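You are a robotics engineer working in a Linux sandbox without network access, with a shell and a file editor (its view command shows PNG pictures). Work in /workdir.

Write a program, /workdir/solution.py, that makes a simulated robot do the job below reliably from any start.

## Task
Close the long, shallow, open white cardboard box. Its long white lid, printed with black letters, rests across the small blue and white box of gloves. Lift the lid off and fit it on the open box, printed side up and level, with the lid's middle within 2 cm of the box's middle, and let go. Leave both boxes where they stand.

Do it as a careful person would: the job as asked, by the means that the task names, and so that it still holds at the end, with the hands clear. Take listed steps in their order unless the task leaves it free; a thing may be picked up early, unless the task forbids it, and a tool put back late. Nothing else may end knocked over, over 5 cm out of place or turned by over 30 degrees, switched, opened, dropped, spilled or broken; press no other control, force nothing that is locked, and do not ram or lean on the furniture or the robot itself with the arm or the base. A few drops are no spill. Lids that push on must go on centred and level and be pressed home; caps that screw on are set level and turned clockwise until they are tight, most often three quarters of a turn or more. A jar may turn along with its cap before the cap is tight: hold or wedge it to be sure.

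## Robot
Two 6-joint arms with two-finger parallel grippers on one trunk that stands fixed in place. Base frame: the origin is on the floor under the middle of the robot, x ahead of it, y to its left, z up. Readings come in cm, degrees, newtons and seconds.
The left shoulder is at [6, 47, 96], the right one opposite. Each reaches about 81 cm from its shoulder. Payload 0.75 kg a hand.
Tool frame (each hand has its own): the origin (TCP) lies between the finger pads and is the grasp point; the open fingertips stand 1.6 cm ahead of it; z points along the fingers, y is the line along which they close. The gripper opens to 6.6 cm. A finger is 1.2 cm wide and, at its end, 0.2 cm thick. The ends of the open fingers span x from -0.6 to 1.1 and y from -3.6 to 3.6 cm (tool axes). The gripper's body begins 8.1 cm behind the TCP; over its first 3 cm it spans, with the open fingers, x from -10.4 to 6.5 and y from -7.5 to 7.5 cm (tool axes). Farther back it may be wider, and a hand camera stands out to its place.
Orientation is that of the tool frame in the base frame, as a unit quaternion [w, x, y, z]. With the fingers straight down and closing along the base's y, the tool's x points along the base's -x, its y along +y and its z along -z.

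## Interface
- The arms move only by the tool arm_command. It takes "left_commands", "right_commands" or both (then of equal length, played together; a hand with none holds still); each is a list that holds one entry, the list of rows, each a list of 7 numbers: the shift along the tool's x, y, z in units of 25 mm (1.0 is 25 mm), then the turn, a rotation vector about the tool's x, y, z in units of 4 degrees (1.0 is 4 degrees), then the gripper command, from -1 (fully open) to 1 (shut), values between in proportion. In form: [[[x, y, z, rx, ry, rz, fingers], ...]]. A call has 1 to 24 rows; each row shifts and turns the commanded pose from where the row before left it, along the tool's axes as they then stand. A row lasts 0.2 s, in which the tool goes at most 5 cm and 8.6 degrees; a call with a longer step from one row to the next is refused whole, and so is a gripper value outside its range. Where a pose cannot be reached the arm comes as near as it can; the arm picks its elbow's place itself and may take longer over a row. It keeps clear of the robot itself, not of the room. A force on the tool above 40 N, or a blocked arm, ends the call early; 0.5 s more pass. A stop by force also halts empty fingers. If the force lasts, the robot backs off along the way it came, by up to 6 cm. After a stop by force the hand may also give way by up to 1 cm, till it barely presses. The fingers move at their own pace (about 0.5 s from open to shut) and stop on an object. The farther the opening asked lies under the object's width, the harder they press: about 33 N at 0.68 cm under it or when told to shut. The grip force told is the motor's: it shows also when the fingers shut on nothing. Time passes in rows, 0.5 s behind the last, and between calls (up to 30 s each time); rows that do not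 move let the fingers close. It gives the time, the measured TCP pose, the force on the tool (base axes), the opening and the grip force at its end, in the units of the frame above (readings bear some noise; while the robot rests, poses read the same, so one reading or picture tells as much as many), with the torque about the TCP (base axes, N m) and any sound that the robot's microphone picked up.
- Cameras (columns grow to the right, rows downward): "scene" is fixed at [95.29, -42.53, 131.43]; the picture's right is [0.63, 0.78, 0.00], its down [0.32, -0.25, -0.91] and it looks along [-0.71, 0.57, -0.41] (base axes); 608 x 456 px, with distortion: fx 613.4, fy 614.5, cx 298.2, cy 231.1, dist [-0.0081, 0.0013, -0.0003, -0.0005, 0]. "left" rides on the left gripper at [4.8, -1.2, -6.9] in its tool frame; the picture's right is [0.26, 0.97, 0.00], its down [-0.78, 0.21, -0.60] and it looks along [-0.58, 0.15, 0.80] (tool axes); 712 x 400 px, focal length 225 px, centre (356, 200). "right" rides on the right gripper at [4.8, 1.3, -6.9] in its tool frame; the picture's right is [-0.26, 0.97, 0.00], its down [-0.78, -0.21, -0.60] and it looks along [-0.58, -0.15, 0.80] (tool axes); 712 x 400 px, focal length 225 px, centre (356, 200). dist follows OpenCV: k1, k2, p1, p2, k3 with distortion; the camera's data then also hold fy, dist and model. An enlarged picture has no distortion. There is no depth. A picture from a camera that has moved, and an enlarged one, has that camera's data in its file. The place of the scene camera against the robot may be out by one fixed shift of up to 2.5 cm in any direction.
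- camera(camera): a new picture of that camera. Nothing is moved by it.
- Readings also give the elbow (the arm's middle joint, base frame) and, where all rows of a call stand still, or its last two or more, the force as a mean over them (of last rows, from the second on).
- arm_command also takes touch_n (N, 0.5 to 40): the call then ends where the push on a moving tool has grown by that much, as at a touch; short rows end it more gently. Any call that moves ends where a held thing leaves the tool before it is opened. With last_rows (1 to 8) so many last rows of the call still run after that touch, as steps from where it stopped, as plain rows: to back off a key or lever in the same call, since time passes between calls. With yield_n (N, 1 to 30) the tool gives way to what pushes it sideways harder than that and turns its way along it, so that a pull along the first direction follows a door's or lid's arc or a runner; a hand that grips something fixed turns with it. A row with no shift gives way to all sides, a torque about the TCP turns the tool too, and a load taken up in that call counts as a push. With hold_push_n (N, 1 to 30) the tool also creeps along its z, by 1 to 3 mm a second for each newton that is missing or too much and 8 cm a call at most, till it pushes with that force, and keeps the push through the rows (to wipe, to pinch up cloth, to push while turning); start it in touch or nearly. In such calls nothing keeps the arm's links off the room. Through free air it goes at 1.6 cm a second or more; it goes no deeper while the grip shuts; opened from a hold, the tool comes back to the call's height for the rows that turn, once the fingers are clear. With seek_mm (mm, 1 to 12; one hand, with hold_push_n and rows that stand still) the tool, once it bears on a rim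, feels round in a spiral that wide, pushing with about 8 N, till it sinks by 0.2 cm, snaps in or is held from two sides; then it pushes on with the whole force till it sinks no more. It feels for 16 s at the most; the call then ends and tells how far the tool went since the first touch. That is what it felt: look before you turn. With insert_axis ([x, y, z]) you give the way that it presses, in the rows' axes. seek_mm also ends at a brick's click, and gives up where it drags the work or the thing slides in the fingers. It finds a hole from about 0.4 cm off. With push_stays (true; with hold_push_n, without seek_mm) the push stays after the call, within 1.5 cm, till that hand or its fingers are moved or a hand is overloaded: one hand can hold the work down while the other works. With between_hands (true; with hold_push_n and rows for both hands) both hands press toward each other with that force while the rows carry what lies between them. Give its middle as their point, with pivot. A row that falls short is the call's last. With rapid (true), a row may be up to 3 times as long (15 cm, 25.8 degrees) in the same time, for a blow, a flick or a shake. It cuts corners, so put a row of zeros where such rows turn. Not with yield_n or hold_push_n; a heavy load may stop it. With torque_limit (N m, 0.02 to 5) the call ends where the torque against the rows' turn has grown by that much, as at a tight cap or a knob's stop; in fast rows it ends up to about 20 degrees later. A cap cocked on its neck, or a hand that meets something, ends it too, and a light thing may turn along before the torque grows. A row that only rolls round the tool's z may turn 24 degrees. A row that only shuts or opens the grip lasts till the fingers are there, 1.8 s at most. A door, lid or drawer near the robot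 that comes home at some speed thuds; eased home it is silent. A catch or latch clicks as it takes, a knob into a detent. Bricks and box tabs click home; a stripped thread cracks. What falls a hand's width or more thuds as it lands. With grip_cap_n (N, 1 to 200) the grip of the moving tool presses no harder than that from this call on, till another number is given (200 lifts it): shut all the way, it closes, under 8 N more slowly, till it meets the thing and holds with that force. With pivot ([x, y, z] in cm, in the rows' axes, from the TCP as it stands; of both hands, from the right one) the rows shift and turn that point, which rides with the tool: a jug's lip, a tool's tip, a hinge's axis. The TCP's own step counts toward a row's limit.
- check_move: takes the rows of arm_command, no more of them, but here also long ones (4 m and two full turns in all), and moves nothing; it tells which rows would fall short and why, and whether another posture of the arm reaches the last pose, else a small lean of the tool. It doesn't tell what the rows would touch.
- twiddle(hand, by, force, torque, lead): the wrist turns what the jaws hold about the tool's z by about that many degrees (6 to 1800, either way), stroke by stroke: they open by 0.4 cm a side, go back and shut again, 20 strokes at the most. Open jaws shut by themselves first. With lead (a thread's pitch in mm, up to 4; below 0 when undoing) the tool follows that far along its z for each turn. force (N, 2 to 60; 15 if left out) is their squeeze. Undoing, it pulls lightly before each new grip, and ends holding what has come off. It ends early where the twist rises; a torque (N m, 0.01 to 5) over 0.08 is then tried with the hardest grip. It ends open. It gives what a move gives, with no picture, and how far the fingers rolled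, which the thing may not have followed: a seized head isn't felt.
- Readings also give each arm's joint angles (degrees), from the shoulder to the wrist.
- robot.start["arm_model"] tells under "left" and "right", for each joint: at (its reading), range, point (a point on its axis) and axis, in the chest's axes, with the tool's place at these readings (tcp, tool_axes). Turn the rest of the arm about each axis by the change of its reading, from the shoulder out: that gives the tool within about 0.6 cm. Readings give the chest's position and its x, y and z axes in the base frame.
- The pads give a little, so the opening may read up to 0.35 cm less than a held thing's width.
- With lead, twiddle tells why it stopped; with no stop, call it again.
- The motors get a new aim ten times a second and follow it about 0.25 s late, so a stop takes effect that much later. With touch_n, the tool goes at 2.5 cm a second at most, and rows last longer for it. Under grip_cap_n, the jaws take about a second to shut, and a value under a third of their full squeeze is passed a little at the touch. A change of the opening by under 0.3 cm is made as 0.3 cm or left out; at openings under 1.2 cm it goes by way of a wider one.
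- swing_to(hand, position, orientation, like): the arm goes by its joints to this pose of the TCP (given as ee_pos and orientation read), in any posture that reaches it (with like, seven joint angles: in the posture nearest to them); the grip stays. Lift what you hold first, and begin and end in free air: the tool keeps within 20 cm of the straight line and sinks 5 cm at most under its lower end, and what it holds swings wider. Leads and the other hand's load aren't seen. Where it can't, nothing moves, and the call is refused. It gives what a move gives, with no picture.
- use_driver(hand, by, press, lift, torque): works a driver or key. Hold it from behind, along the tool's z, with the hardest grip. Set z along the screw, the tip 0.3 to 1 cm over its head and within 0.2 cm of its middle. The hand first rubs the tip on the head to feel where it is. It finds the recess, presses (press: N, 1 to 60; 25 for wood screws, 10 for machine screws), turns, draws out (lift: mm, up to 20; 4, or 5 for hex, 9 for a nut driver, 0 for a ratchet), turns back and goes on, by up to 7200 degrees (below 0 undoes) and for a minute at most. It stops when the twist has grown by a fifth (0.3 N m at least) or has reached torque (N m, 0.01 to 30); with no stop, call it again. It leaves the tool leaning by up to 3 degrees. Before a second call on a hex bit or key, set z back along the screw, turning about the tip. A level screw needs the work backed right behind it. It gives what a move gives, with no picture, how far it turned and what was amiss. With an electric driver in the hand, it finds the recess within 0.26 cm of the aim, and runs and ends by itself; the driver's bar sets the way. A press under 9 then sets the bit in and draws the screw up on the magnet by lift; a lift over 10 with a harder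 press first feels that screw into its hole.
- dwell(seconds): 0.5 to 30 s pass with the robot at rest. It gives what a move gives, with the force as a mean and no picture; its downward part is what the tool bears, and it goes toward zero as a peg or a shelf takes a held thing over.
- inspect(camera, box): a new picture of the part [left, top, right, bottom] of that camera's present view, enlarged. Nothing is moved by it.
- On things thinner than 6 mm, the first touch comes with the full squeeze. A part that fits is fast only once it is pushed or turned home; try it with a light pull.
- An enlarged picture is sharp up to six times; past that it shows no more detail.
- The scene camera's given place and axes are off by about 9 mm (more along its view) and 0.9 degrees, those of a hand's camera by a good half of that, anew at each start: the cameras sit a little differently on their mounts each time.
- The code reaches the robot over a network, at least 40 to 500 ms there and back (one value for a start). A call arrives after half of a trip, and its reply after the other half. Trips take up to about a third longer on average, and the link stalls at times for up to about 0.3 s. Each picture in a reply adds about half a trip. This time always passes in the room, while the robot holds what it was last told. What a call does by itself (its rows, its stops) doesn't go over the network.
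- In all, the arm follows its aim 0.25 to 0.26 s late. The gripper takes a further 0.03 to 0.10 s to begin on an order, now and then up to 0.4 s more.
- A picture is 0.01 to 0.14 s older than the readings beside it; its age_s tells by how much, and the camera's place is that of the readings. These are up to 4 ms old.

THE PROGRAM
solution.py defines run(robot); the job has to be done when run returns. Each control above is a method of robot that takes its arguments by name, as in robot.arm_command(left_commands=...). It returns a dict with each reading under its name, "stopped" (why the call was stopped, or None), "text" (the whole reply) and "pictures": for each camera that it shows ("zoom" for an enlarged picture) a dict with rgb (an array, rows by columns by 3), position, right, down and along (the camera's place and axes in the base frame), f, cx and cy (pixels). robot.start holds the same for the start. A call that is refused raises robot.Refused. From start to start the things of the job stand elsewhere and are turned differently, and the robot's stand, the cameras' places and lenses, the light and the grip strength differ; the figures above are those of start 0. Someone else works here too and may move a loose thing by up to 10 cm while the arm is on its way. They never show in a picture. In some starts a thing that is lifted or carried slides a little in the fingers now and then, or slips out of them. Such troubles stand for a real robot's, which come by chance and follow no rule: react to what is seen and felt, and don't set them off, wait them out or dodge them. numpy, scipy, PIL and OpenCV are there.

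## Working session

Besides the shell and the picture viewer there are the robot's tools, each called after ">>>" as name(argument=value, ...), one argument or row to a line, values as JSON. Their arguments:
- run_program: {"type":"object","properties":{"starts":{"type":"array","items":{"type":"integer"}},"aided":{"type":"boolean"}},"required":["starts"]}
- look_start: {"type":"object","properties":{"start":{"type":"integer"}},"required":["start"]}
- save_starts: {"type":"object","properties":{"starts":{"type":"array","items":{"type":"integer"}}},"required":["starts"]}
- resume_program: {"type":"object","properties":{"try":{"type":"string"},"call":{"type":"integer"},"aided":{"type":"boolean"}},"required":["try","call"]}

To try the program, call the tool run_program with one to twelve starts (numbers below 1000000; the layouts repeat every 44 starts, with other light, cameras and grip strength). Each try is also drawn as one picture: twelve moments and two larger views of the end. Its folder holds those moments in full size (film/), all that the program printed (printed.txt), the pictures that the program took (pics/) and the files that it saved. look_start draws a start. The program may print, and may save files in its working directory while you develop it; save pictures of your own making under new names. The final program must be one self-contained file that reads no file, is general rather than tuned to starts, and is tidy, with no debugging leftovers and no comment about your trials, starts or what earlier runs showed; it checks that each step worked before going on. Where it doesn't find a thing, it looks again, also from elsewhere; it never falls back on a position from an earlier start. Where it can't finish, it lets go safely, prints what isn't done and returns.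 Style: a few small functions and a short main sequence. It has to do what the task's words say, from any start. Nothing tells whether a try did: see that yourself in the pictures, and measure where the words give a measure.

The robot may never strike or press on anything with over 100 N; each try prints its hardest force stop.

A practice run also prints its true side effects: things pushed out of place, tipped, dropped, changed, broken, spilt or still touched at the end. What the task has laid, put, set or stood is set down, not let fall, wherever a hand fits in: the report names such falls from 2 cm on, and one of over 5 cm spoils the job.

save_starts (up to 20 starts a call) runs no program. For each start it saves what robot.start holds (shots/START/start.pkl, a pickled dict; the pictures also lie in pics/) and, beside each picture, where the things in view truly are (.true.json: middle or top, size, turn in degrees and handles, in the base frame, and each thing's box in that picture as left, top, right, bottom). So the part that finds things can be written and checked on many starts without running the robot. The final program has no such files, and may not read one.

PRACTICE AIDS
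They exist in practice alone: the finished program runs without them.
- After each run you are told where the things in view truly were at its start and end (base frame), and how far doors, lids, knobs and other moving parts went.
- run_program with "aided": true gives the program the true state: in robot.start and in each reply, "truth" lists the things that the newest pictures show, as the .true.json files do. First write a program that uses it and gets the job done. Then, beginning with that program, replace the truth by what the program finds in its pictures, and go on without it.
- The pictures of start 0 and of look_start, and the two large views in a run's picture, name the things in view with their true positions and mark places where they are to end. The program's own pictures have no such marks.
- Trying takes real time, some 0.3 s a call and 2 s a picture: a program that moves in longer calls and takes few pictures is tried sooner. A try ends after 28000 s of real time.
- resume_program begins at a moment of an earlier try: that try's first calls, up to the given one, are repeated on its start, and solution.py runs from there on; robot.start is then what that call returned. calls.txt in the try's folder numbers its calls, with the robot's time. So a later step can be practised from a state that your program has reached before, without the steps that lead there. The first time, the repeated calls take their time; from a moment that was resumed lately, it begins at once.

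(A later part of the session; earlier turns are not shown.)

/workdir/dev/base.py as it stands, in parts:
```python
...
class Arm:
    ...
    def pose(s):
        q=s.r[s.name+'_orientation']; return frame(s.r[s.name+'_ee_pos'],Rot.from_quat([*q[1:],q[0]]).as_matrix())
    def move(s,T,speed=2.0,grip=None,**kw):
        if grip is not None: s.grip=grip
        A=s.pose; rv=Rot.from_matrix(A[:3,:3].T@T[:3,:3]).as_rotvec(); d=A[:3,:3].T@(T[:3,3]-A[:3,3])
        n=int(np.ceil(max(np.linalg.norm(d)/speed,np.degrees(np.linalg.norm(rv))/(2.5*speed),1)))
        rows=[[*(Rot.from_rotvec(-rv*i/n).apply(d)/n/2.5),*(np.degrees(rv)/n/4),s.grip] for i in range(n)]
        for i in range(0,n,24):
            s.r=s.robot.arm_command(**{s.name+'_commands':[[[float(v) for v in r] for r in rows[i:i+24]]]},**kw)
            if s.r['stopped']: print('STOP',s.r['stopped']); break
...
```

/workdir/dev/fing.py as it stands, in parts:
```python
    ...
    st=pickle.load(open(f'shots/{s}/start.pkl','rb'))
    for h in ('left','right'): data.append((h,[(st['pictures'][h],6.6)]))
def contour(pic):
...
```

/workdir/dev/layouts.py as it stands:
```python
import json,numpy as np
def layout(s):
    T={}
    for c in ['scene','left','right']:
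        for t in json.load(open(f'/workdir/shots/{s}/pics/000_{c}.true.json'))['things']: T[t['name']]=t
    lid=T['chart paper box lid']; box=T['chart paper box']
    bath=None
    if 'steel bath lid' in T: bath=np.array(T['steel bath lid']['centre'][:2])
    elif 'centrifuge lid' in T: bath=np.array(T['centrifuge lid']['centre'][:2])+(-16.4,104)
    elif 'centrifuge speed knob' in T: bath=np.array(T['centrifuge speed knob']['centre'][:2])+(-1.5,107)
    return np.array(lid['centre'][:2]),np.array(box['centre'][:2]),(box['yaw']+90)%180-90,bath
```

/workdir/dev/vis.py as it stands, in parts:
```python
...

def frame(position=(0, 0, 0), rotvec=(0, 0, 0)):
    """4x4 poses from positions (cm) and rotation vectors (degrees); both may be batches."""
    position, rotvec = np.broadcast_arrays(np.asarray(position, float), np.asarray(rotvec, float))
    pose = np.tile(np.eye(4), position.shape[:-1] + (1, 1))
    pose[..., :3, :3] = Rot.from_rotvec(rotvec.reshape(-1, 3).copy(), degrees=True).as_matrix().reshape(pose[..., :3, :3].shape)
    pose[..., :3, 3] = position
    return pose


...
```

```bash
cd /workdir; cat > dev/main.py <<'E'
"""Close the chart paper box."""
import copy
import itertools

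import cv2
import numpy as np
from scipy.ndimage import gaussian_filter1d
from scipy.spatial.transform import Rotation as Rot

LID = np.array([35.8, 13.0, 3.3])
BOX = np.array([35.0, 12.2, 3.2])
GLOVES = np.array([12.2, 21.5, 6.6])
CARD = 0.2
BENCH_Z = 90.0
SIDE = {"left": 1, "right": -1}
OPEN, SHUT = -1.0, 1.0
SLOPE, BITE = 10.0, 1.4
inv, norm = np.linalg.inv, np.linalg.norm
rng = np.random.default_rng(0)


class Trouble(Exception):
    """A step did not work."""


def note(*args, **kwargs):  # DEV
    pass  # DEV


# ---------------------------------------------------------------- geometry

def frame(position=(0, 0, 0), turn=(0, 0, 0)):
    """4x4 poses from positions (cm) and rotation vectors (degrees); both may be batches."""
    position, turn = np.broadcast_arrays(np.asarray(position, float), np.asarray(turn, float))
    pose = np.tile(np.eye(4), position.shape[:-1] + (1, 1))
    matrices = Rot.from_rotvec(turn.reshape(-1, 3).copy(), degrees=True).as_matrix()
    pose[..., :3, :3], pose[..., :3, 3] = matrices.reshape(position.shape + (3,)), position
    return pose


def from_axes(position, x, y, z):
    pose = frame(position)
    pose[:3, :3] = Rot.from_matrix(np.c_[x, y, z]).as_matrix()
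    return pose


def turn_of(pose):
    return Rot.from_matrix(pose[:3, :3]).as_rotvec(degrees=True)


def turned_about(point, turn):
    return frame(point, turn) @ frame(-np.asarray(point, float))


def between(a, b, share):
    return frame(a[:3, 3] + share * (b[:3, 3] - a[:3, 3]), turn_of(a)) @ frame(turn=share * turn_of(inv(a) @ b))


def apply(pose, points):
    offset = pose[..., None, :3, 3] if np.ndim(points) > 1 else pose[..., :3, 3]
    return np.asarray(points, float) @ np.swapaxes(pose[..., :3, :3], -1, -2) + offset


def unit(v):
    return v / (norm(v, axis=-1, keepdims=True) + 1e-9)


def tilt(pose):
    return np.degrees(np.arccos(np.clip(pose[2, 2], -1, 1)))


def corners(size, z=0.0):
    """Corners of a carton at height z, anticlockwise; its origin is the middle of its top."""
    return np.c_[np.array([[1, 1], [-1, 1], [-1, -1], [1, -1]]) * size[:2] / 2, np.full(4, z)]


def gap(a, b):
    """How far the lid's corners at pose a lie from those at pose b, at most."""
    return norm(apply(a, corners(LID)) - apply(b, corners(LID)), axis=1).max()


# ---------------------------------------------------------------- seeing

class View:
    """A grey picture with its camera."""

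    def __init__(self, picture, mount_error):
        self.grey = picture["rgb"].astype(np.float32).mean(2)
        self.dark = 0.5 * np.percentile(self.grey, 85)
        self.f, self.centre = picture["f"], np.array([picture["cx"], picture["cy"]]) - 0.5
        self.pose = from_axes(*(picture[k] for k in ("position", "right", "down", "along"))) @ mount_error
        self.picture = picture  # DEV

    @property
    def eye(self):
        return self.pose[:3, 3]

    def project(self, pose, points):
        p = apply(inv(self.pose) @ pose, points)
        return p[..., :2] / np.maximum(p[..., 2:], 0.5) * self.f + self.centre

    def levelling(self, pose):
        """The turn about the camera that makes this pose level: it undoes the camera's tilt error."""
        return turned_about(self.eye, unit(np.cross(pose[:3, 2], [0, 0, 1])) * tilt(pose))


def sample(image, uv, outside=0.0):
    flat = uv.reshape(-1, uv.shape[-2], 2).astype(np.float32)
    parts = [cv2.remap(image, flat[i:i + 30000], None, cv2.INTER_LINEAR, borderValue=outside)
             for i in range(0, len(flat), 30000)]
    return np.concatenate(parts).reshape(uv.shape[:-1] + image.shape[2:])


def carton_edges(size, eye):
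    """Edges of the lid or box that face the eye: (start, end, sign of the brightness step to their left)."""
    top, foot, inner = corners(size), corners(size, -size[2]), corners(size - 2 * CARD)
    facing = np.cross(np.roll(top, -1, 0) - top, eye - top)[:, 2] < 0
    edges = []
    for i, j in zip(range(4), (1, 2, 3, 0)):
        if facing[i] or eye[2] > 0:
            edges.append((top[i], top[j], int(eye[2] > 4)))
        if facing[i]:
            edges.append((foot[i], foot[j], int(size is BOX)))
        if facing[i] or facing[j]:
            edges.append((top[j], foot[j], 0))
        if size is BOX:
            edges.append((inner[i], inner[j], -1))
    return edges


def finger_edges(width):
    """Outline of the fingers' ends in the tool frame, as the hand's own camera sees it."""
    edges = []
    for s in (1, -1):
        line = np.array([[1.31, 1.51, -1.4], [0.73, 0.15, 1.6], [0.73, 0, 1.6], [-0.26, 0, 1.6], [-1.68, 0.37, -2.4]])
        line = (line + [0, width / 2, 0]) * [1, s, 1]
        edges += [(line[i], line[i + 1], 0) for i in (0, 2, 3)]
    return edges


def behind_lid(points, eye, lid):
    p, e = apply(inv(lid), points), apply(inv(lid), eye)
    t = np.stack([LID * [-0.5, -0.5, -1] - 0.25 - p, LID * [0.5, 0.5, 0] + 0.25 - p]) / (e - p + 1e-9)
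    return np.maximum(t.min(0).max(1), 0) < t.max(0).min(1)


def edge_steps(view, edges, pose, reach, cover):
    """Cut the edges into pieces and find the brightness steps within reach (px) across each.
    Gives the steps' offsets and strengths, each piece's weight, its offset per change of pose, and the share in view."""
    pieces, signs, weight = [], [], []
    for a, b, sign in edges:
        n = 2 + int(norm(b - a) / 3.5)
        cuts = np.linspace(a, b, n + 1)
        pieces += list(zip(cuts[:-1], cuts[1:]))
        signs += [sign] * n
        weight += [np.clip(5 / n, 0.5, 1)] * n
    pieces, signs, weight = np.array(pieces), np.array(signs), np.array(weight)
    middle = pieces.mean(1)
    a, b = view.project(pose, pieces[:, 0]), view.project(pose, pieces[:, 1])
    left = unit(b - a)[:, ::-1] * [1, -1]
    offsets = np.arange(-reach - 2, reach + 2.1, 0.5)
    line = a[:, None] + (b - a)[:, None] * np.linspace(0.08, 0.92, 20)[:, None]
    strip = sample(view.grey, line[:, None] + offsets[:, None, None] * left[:, None, None], np.nan)
    seen = strip[:, np.abs(offsets) <= 4].max(1).min(1) > view.dark
    if cover is not None:
        seen &= ~behind_lid(apply(pose, middle), view.eye, cover)
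    slope = np.nan_to_num(2 * gaussian_filter1d(strip.mean(2), 1.5, order=1, mode="nearest"))
    size = np.abs(slope)
    before, after = np.roll(size, 1, 1), np.roll(size, -1, 1)
    peak = (size >= before) & (size > after)
    strength = peak * size ** 2 / (size ** 2 + 4.0) * np.where(slope * signs[:, None] < 0, 0.2, 1)
    place = offsets + peak * 0.25 * (before - after) / np.minimum(before + after - 2 * size, -1e-6)
    moved = view.project(pose @ frame(0.01 * np.eye(6)[:, :3], 0.01 * np.eye(6)[:, 3:]), middle)
    jacobian = ((moved - view.project(pose, middle)) * left).sum(2).T / 0.01
    use = seen & (norm(b - a, axis=1) > 5)
    return place[use], strength[use], weight[use], jacobian[use], seen.mean()


def best_change(place, strength, jacobian, prior, reach):
    """Random search for the change of pose that puts the most edge pieces on steps."""
    grid, rows, best = np.arange(-reach, reach + 0.1, 0.5), np.arange(len(place)), np.zeros((1, 6))
    for width in reach * np.array([0.3, 0.2, 0.15, 0.1, 0.07]):
        blur = np.exp(-0.5 * ((place[:, None] - grid[:, None]) / (0.7 * max(width, 1))) ** 2)
        table = (strength[:, None] * blur).max(2)
        scatter = inv(jacobian.T @ jacobian / len(place) / (0.6 * width) ** 2 + prior * (0.3 * reach / width) ** 2)
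        tries = best[:, None] + rng.multivariate_normal(np.zeros(6), scatter, (len(best), 3000 // len(best)))
        tries = tries.reshape(-1, 6)
        index = np.clip(np.rint(2 * (tries @ jacobian.T + reach)), 0, len(grid) - 1).astype(int)
        best = tries[np.argsort(0.3 * (tries @ prior * tries).sum(1) - table[rows, index].sum(1))[:30]]
    return best[0]


def fit(view, edges_from, pose, reach, spread=(2, 2, 2, 5, 5, 5), cover=None):
    """Move the pose (by about spread at most) until the model's edges lie on the picture's.
    Gives the pose, how well the edges in view match (0 to 1), and the share of them in view."""
    prior, change = np.diag(1 / np.square(spread)), np.zeros(6)
    for reach in (reach, reach // 2 + 1, 3, 2):
        edges = edges_from(apply(inv(pose), view.eye))
        place, strength, weight, jacobian, in_view = edge_steps(view, edges, pose, reach, cover)
        if len(place) < 6:
            return pose, 0.0, in_view
        change = best_change(place, strength * weight[:, None], jacobian, prior, reach) if reach > 3 else np.zeros(6)
        for _ in range(4):
            match = strength * np.exp(-0.5 * ((place - (jacobian @ change)[:, None]) / 1.2) ** 2)
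            pull = jacobian.T * match.max(1) * weight
            change = np.linalg.solve(pull @ jacobian + prior, pull @ place[np.arange(len(place)), match.argmax(1)])
        pose = pose @ frame(change[:3], change[3:])
    return pose, np.average(match.max(1), weights=weight), in_view


def climb(view, size, poses):
    """Let many guessed poses climb to where the top's outline lies on edges; gives the best distinct ones."""
    gy, gx = np.gradient(cv2.GaussianBlur(view.grey, (0, 0), 1.0))
    field = np.dstack([gx * gx - gy * gy, 2 * gx * gy]) / (gx * gx + gy * gy + 3.0)[..., None]
    field[cv2.dilate(view.grey, np.ones((5, 5))) < view.dark] = 0
    px_per_cm = view.f / norm(poses[:, :3, 3].mean(0) - view.eye)

    def rate(poses):
        a = view.project(poses, corners(size))
        side = np.roll(a, -1, -2) - a
        seen = sample(blurred, a[..., None, :] + side[..., None, :] * np.linspace(0.04, 0.96, 12)[:, None]).mean(-2)
        dx, dy = np.moveaxis(unit(side), -1, 0)
        return np.sqrt(np.maximum(seen[..., 0] * (dy * dy - dx * dx) - seen[..., 1] * 2 * dx * dy, 0)) @ [3, 2, 3, 2]

    for cm, count in ((1.2, 300), (0.8, 200), (0.6, 150), (0.4, 100), (0.3, 100), (0.2, 100)):
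        blurred = cv2.GaussianBlur(field, (0, 0), cm * px_per_cm)
        poses = poses[np.argsort(-rate(poses))[:count]]
        for _ in range(2):
            noise = rng.normal(size=(len(poses), 20, 6)) * cm * (np.arange(20) > 0)[:, None]
            tries = poses[:, None] @ frame(0.5 * noise[..., :3], noise[..., 3:] * [2, 1.5, 1.5])
            poses = tries[np.arange(len(poses)), rate(tries).argmax(1)]
    best = []
    for pose in poses[np.argsort(-rate(poses))]:
        if all(norm(pose[:3, 3] - other[:3, 3]) > 1.5 for other in best):
            best.append(pose)
    return best[:8]


def find(view, size, guesses, height=None, cover=None):
    """The pose of the lid or box near one of the guesses, or None. With height, it must lie level at that height."""
    found = []
    for pose in climb(view, size, guesses):
        reach = 4 + int(0.8 * view.f / norm(pose[:3, 3] - view.eye))
        pose, match, in_view = fit(view, lambda eye: carton_edges(size, eye), pose, reach, cover=cover)
        level = height is None or (tilt(pose) < 12 and abs((view.levelling(pose) @ pose)[2, 3] - height) < 3)
        if level and in_view > 0.5:
            found.append((match * min(in_view + 0.25, 1), pose))
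    match, pose = max(found, key=lambda f: f[0], default=(0, None))
    note("find", size=size, match=match, view=view, pose=pose)  # DEV
    return pose if match > (0.55 if size is BOX else 0.75) else None


def level_guesses(view, centre, radius, n=40000):
    """Level poses turned any way around a centre, as a camera with an unknown tilt error shows them."""
    places = centre + rng.uniform(-1, 1, (n, 3)) * [radius, radius, 0]
    poses = frame(places, rng.uniform(-90, 90, (n, 1)) * [0, 0, 1])
    return turned_about(view.eye, rng.normal(size=(n, 3)) * [3, 3, 0]) @ poses


def guesses_near(pose, cm, degrees, n=20000):
    return pose @ frame(rng.normal(size=(n, 3)) * cm, rng.normal(size=(n, 3)) * degrees)


def same_way(pose, like):
    """The carton looks alike turned by half a turn: take the pose that points like the other."""
    return pose if pose[:3, 0] @ like[:3, 0] > 0 else pose @ frame(turn=[0, 0, 180])


# ---------------------------------------------------------------- moving

class Arm:
    """One arm with its gripper and camera."""

    def __init__(self, robot, name):
        self.robot, self.name, self.grip, self.reply = robot, name, OPEN, robot.start
        self.mount_error = np.eye(4)
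        self.whole = View(robot.start["pictures"][name], self.mount_error)
        self.mount = inv(self.pose) @ self.whole.pose

    @property
    def pose(self):
        pose = frame(self.reply[self.name + "_ee_pos"])
        pose[:3, :3] = Rot.from_quat(np.roll(self.reply[self.name + "_orientation"], -1)).as_matrix()
        return pose

    @property
    def width(self):
        return self.reply[self.name + "_width"]

    def play(self, rows):
        for i in range(0, len(rows), 24):
            batch = [[*map(float, row), self.grip] for row in rows[i:i + 24]]
            self.reply = self.robot.arm_command(**{self.name + "_commands": [batch]})
            if self.reply["stopped"]:
                raise Trouble(self.reply["stopped"])

    def set_grip(self, grip):
        self.grip = float(np.clip(grip, OPEN, SHUT))
        self.play(np.zeros((3, 6)))

    def move(self, goal, step=1.5, tries=1, within=0.15):
        """Go straight toward the goal, step cm a row; each further try makes up for what the soft joints left over."""
        for _ in range(tries):
            way = inv(self.pose) @ goal
            shift, turn = way[:3, 3], turn_of(way)
            if norm(shift) < within and norm(turn) < 3 * within:
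                return
            n = 1 + int(max(norm(shift) / step, norm(turn) / (2 * step)))
            self.play([np.r_[apply(frame(turn=-turn * i / n), shift) / 2.5, turn / 4] / n for i in range(n)])

    def displaced(self, now, goal):
        """The pose to command so that the tool, seen at now, gets to goal."""
        pose = goal @ inv(now) @ self.pose
        pose[:3, 3] = self.pose[:3, 3] + goal[:3, 3] - now[:3, 3]
        return pose

    def swing(self, goal, joints):
        quat = np.roll(Rot.from_matrix(goal[:3, :3]).as_quat(), 1)
        self.reply = self.robot.swing_to(hand=self.name, position=goal[:3, 3].tolist(), orientation=quat.tolist(),
                                         like=list(map(float, joints)))
        if self.reply["stopped"]:
            raise Trouble(self.reply["stopped"])

    def look(self, points=None):
        """A picture from the hand's camera, enlarged to these points."""
        box = [0, 0, *self.whole.grey.shape[::-1]]
        if points is not None:
            uv = self.whole.project(self.whole.pose @ inv(self.pose @ self.mount @ self.mount_error), points)
            box = np.r_[np.clip(uv.min(0) - 20, 0, np.subtract(box[2:], 80)), np.clip(uv.max(0) + 20, 80, box[2:])]
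        reply = self.robot.inspect(camera=self.name, box=[int(v) for v in box])
        note("look", arm=self, reply=reply)  # DEV
        return View(reply["pictures"]["zoom"], self.mount_error)

    def aimed(self, eye, target, right):
        """The tool pose that puts the camera at eye with the target in the part of the picture clear of the fingers."""
        along = unit(np.subtract(target, eye))
        down = unit(np.cross(along, right))
        return from_axes(eye, np.cross(down, along), down, along) @ frame(turn=[-26, 0, 0]) @ inv(self.mount)


def postures(name, poses):
    """Joint angles along a path of tool poses, elbow up, and their least margin to the limits (degrees)."""
    side, upper, fore, hand, elbow_offset = SIDE[name], 30.58, 30.0, 19.97, 11.3
    poses = np.array(poses)
    x, y, z = (apply(poses, [0, 0, -hand]) - [6, 47 * side, 96]).T
    distance = np.sqrt(x * x + y * y + z * z)
    bend = np.degrees(np.arccos(np.clip((distance ** 2 - upper ** 2 - fore ** 2) / (2 * upper * fore), -1, 1)))
    waist, lean = np.degrees(np.arctan2(y, x)), np.degrees(np.arctan2(np.hypot(x, y), z)) - bend * 0.495
    forearm = Rot.from_euler("ZY", np.c_[waist, lean + bend - 90], degrees=True)
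    tool = Rot.from_matrix(poses[:, :3, :3]) * Rot.from_euler("y", -90, degrees=True)
    wrist = (forearm.inv() * tool).as_euler("XYX", degrees=True)
    options = []
    for angles in (wrist, wrist * [1, -1, 1] - 180 * np.sign(wrist[0]) * [1, 0, 1]):
        roll, pitch, twist = np.unwrap(angles, period=360, axis=0).T
        joints = np.c_[-side * waist, lean - elbow_offset, 0 * x, bend + elbow_offset, -side * roll, pitch, -side * twist]
        margins = [175 - abs(roll), 175 - abs(twist), pitch + 105, 126 - pitch, abs(pitch), 70 - joints[:, 1],
                   5 * (upper + fore - distance), 3 * (np.hypot(x, y) - 11), 130 - abs(waist)]
        options.append((joints, np.min(margins)))
    return max(options, key=lambda option: option[1])


def swing_to_view(arm, eye, target, length=(1, 0, 0)):
    """Aim the hand's camera at the target, with length across the picture."""
    poses = [arm.aimed(eye, target, np.multiply(length, s)) for s in (1, -1)]
    pose = max(poses, key=lambda p: min(postures(arm.name, [p])[1], 20) - abs(postures(arm.name, [p])[0][0, 4]) / 30)
    arm.swing(pose, postures(arm.name, [pose])[0][0])


# ---------------------------------------------------------------- planning

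def pinch(foot, heading, camera_side, slope=SLOPE, bite=BITE):
    """Tool pose in the lid's frame: one finger on top, the other under the wall at foot."""
    s, c = np.sin(np.radians(slope)), np.cos(np.radians(slope))
    approach = frame([*foot, -LID[2]], [0, 0, heading]) @ frame(turn=[0, slope, 0])
    tcp = [bite - 1.6, -0.25 * camera_side, ((LID[2] + bite * s) / c + 0.09 * bite) / 2]
    return approach @ from_axes(tcp, [0, camera_side, 0], [0, 0, camera_side], [1, 0, 0])


def pinches():
    """Pinches near the lid's -x end, each with a cost."""
    end, side = LID[:2] / 2
    for s, skew in itertools.product((1, -1), (0, 20, -20)):
        for foot, heading, cost in (((-end, 0), 0, 0), ((-end, 4 * s), 0, 1), ((3 - end, side * s), -90 * s, 4), ((7 - end, side * s), -90 * s, 4)):
            yield pinch(foot, heading + skew, s), cost + abs(skew) / 6, (foot, heading + skew, s)


def over_box(low, pitch, roll, beyond, aside, height):
    """Lid pose in the box's frame, tipped toward its far corner on the side low; that corner's foot is placed."""
    corner = LID * [0.5, 0.5 * low, -1]
    place = [corner[0] + beyond, corner[1] + low * aside, height]
    return frame(place, [0, pitch, 0]) @ frame(turn=[-low * roll, 0, 0]) @ frame(-corner)


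def crowding(poses, lid, box):
    """How deep the hand reaches toward the glove box, or in beside the two boxes where the bench's apparatus stands."""
    hand = np.array([[0, 7.5, -9], [0, -7.5, -9], [-10.4, 0, -11], [6.5, 0, -9], [0, 4, -5], [0, -4, -5], [4, 0, -22], [-4, 0, -22]])
    points = apply(np.array(poses), hand).reshape(-1, 3)
    x, y, z = points.T
    left = np.minimum(x - 32, y - apply(box, corners(BOX))[:, 1].max() + 2)
    right = np.minimum(np.minimum(x - 45, min(lid[1, 3] - 16, -24) - y), 112 - z)
    local = apply(inv(lid), points)
    gloves = np.minimum((GLOVES[:2] / 2 + 3 - np.abs(local[:, :2])).min(1), BENCH_Z + GLOVES[2] + 2 - z)
    return max(0, left.max()) + max(0, right.max()) + 2 * max(0, gloves.max())


def plan(lid, box):
    """Choose the hand, the pinch and the lid's end that give the most room from pick to release."""
    options = []
    for name, a, b, (grasp, cost, tag) in itertools.product(SIDE, (0, 180), (0, 180), pinches()):
        start, end = lid @ frame(turn=[0, 0, a]), box @ frame(turn=[0, 0, b])
        low = np.sign(apply(inv(end), lid[:3, 3])[1])
        pick, place = start @ grasp, end @ over_box(low, 7, 0, 0, 0, -3) @ grasp
        raised, hover = frame([0, 0, 5]) @ pick, end @ over_box(low, 10, 6, 1, 1, 3) @ grasp
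        path = [viewpoint(start, grasp, 1), viewpoint(start, grasp, 0), pick]
        path += [between(raised, hover, share) for share in np.linspace(0, 1, 6)] + [place, place @ frame([0, 0, -5])]
        joints, margin = postures(name, path)
        cost += 2 * crowding(path, lid, box) + max(0, 25 - margin) ** 2 / 25 + norm(turn_of(inv(start) @ end)) / 30
        if margin > 3:
            options.append((cost, name, start, end, grasp, low, joints[0], (tag, margin, crowding(path, lid, box))))
    if not options:
        raise Trouble("no hand can both take the lid and put it on")
    return min(options, key=lambda option: option[0])


def viewpoint(lid, grasp, far):
    """A pose on the way in to the pinch: just before the wall (far = 0), or looking down at it from above (1)."""
    pick = lid @ grasp
    axis = unit(np.cross([0, 0, 1], pick[:3, 2]))
    return frame([0, 0, 6 * far]) @ turned_about(pick[:3, 3], 25 * far * axis) @ pick @ frame([0, 0, -3.5 - 5 * far])
E
cat > dev/tplan.py <<'E'
import sys,time; sys.path.insert(0,'/workdir/dev')
from layouts import layout
exec(open('/workdir/dev/main.py').read())
np.set_printoptions(precision=1,suppress=True,linewidth=200)
print(postures('right',[from_axes([27.48,-9.3,108.67],[-1,0,0],[0,1,0],[0,0,-1])]),postures('left',[frame([30.22,11.72,110.81],Rot.from_quat([-0.001,0.826,-0.564,-0.011]).as_rotvec(degrees=True))]))
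for s in range(32):
    l,b,yaw,bath=layout(s); t=time.time()
    try:
        o=plan(frame([*l,99.9]),frame([*b,93.2],[0,0,yaw])); print(s,f'{o[0]:.1f}',o[1],np.array(o[7][0][0]),o[7][0][1:],f'margin {o[7][1]:.0f} crowd {o[7][2]:.1f}',o[6],f'{time.time()-t:.1f}s')
    except Trouble as e: print(s,e)
E
python3 dev/tplan.py
```

```text
(array([[ 60.3,  15.7,   0. ,  64. ,   0. , 100.4,  60.3]]), np.float64(25.640463875559817)) (array([[ 34.2,  -9.8,   0. , 116. ,  75.1,  53.8,  -3.8]]), np.float64(53.79587449296312))
0 1.3 left [-17.9   4. ] (0, 1) margin 29 crowd 0.0 [ 81.9  26.7   0.   61.9 -54.6  84.1  -5.8] 0.2s
1 1.8 right [-17.9  -4. ] (0, -1) margin 22 crowd 0.0 [ 86.5  -8.    0.  108.8 -55.9  81.    7. ] 0.2s
2 14.0 right [-14.9  -6.5] (70, -1) margin 20 crowd 2.7 [  21.4  -16.5    0.   117.2 -127.   -50.3   16.7] 0.2s
3 0.9 right [-17.9   0. ] (0, -1) margin 28 crowd 0.0 [ 94.7  -2.3  -0.  102.5 -54.8  87.9  11.1] 0.2s
4 4.7 right [-10.9  -6.5] (90, -1) margin 24 crowd 0.0 [  19.3  -13.3    0.   114.2 -123.5  -68.     1.9] 0.2s
5 5.3 right [-10.9  -6.5] (90, -1) margin 19 crowd 0.0 [  -1.7  -22.2    0.   122.1 -124.8  -85.7   -9. ] 0.2s
6 0.7 right [-17.9   0. ] (0, -1) margin 38 crowd 0.0 [ 86.8  -3.7   0.  104.1 -55.8  81.4   6.8] 0.2s
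7 1.2 left [-17.9   4. ] (0, 1) margin 31 crowd 0.0 [ 75.3  24.3   0.   65.8 -54.1  78.   -8.4] 0.2s
8 2.6 right [-17.9  -4. ] (0, -1) margin 19 crowd 0.0 [ 86.7  -3.9   0.  104.4 -55.8  81.4   6.8] 0.2s
9 18.5 right [-14.9  -6.5] (90, -1) margin 7 crowd 0.0 [   8.3  -10.8    0.   111.8 -123.7  -77.    -4.4] 0.2s
10 5.1 right [-10.9  -6.5] (90, -1) margin 23 crowd 0.0 [   1.8   -6.9    0.   107.7 -124.3  -82.4   -7.9] 0.2s
11 1.2 right [-17.9  -4. ] (0, -1) margin 23 crowd 0.0 [ 63.3  -3.2   0.  103.6 -55.8  62.3  -6.8] 0.2s
12 4.2 right [-14.9  -6.5] (90, -1) margin 26 crowd 0.0 [  17.1   -7.3    0.   108.1 -123.5  -69.9    0.7] 0.2s
13 5.3 right [-14.9  -6.5] (90, -1) margin 21 crowd 0.0 [  19.9  -11.1    0.   112.1 -123.5  -67.5    2.3] 0.2s
14 5.1 right [-14.9  -6.5] (90, -1) margin 21 crowd 0.0 [  27.4  -29.7    0.   127.5 -125.4  -63.1    9.6] 0.2s
15 5.9 right [-17.9  -4. ] (20, -1) margin 20 crowd 0.0 [102.  -35.   -0.  130.9 -55.4  80.1   0.3] 0.2s
16 3.9 left [-17.9   0. ] (0, 1) margin 16 crowd 0.0 [ 87.9  34.7   0.   48.5 -55.   92.2  -6.8] 0.2s
17 3.7 right [-17.9   0. ] (20, 1) margin 23 crowd 0.0 [ 73.4  -6.3   0.  107.1 125.7 -54.1 -13.1] 0.2s
18 8.4 left [-10.9   6.5] (-90, 1) margin 18 crowd 0.0 [  50.1   28.8    0.    58.5 -138.9  -53.1   36.7] 0.2s
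19 16.9 right [-14.9  -6.5] (70, -1) margin 21 crowd 4.1 [   1.3   -2.7    0.   103.  -123.8  -66.7    3.7] 0.2s
20 2.8 left [-17.9   0. ] (0, 1) margin 31 crowd 1.3 [ 87.7  25.9   0.   63.3 -55.   88.6  -2. ] 0.2s
21 3.7 left [-17.9   0. ] (-20, 1) margin 25 crowd 0.0 [ 86.3  28.9   0.   58.3 -51.9  72.5 -16.4] 0.2s
22 8.2 right [-14.9  -6.5] (70, -1) margin 28 crowd 0.0 [  11.8  -13.4    0.   114.3 -124.7  -57.9    9.6] 0.2s
23 4.2 left [-17.9   4. ] (0, 1) margin 16 crowd 0.0 [ 87.9  34.4   0.   49.  -55.   92.   -6.6] 0.2s
24 1.4 left [-17.9   4. ] (0, 1) margin 30 crowd 0.0 [ 81.8  26.    0.   63.  -54.6  83.8  -5.5] 0.2s
25 17.8 right [-14.9  -6.5] (90, -1) margin 7 crowd 0.0 [  37.8  -12.5    0.   113.4 -125.9  -53.    13.7] 0.2s
26 5.8 right [-14.9  -6.5] (90, -1) margin 24 crowd 0.6 [  27.3  -29.5    0.   127.4 -125.3  -63.2    9.5] 0.2s
27 0.1 left [-17.9   0. ] (0, 1) margin 26 crowd 0.0 [ 82.   28.5   0.   59.1 -54.5  84.9  -6.6] 0.2s
28 18.8 right [-14.9  -6.5] (70, -1) margin 17 crowd 4.1 [   1.3    0.5    0.    99.3 -124.   -67.     4.1] 0.2s
29 4.6 right [-17.9  -4. ] (20, -1) margin 23 crowd 0.0 [ 72.2 -16.3   0.  117.  -54.   53.1 -14. ] 0.2s
30 8.9 left [-14.9   6.5] (-90, 1) margin 14 crowd 0.1 [  66.5   -4.7    0.   105.3 -142.5  -32.4   43.1] 0.2s
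31 0.2 left [-17.9   0. ] (0, 1) margin 24 crowd 0.0 [ 94.3   9.9  -0.   87.1 -54.8  89.5   8.2] 0.2s
```

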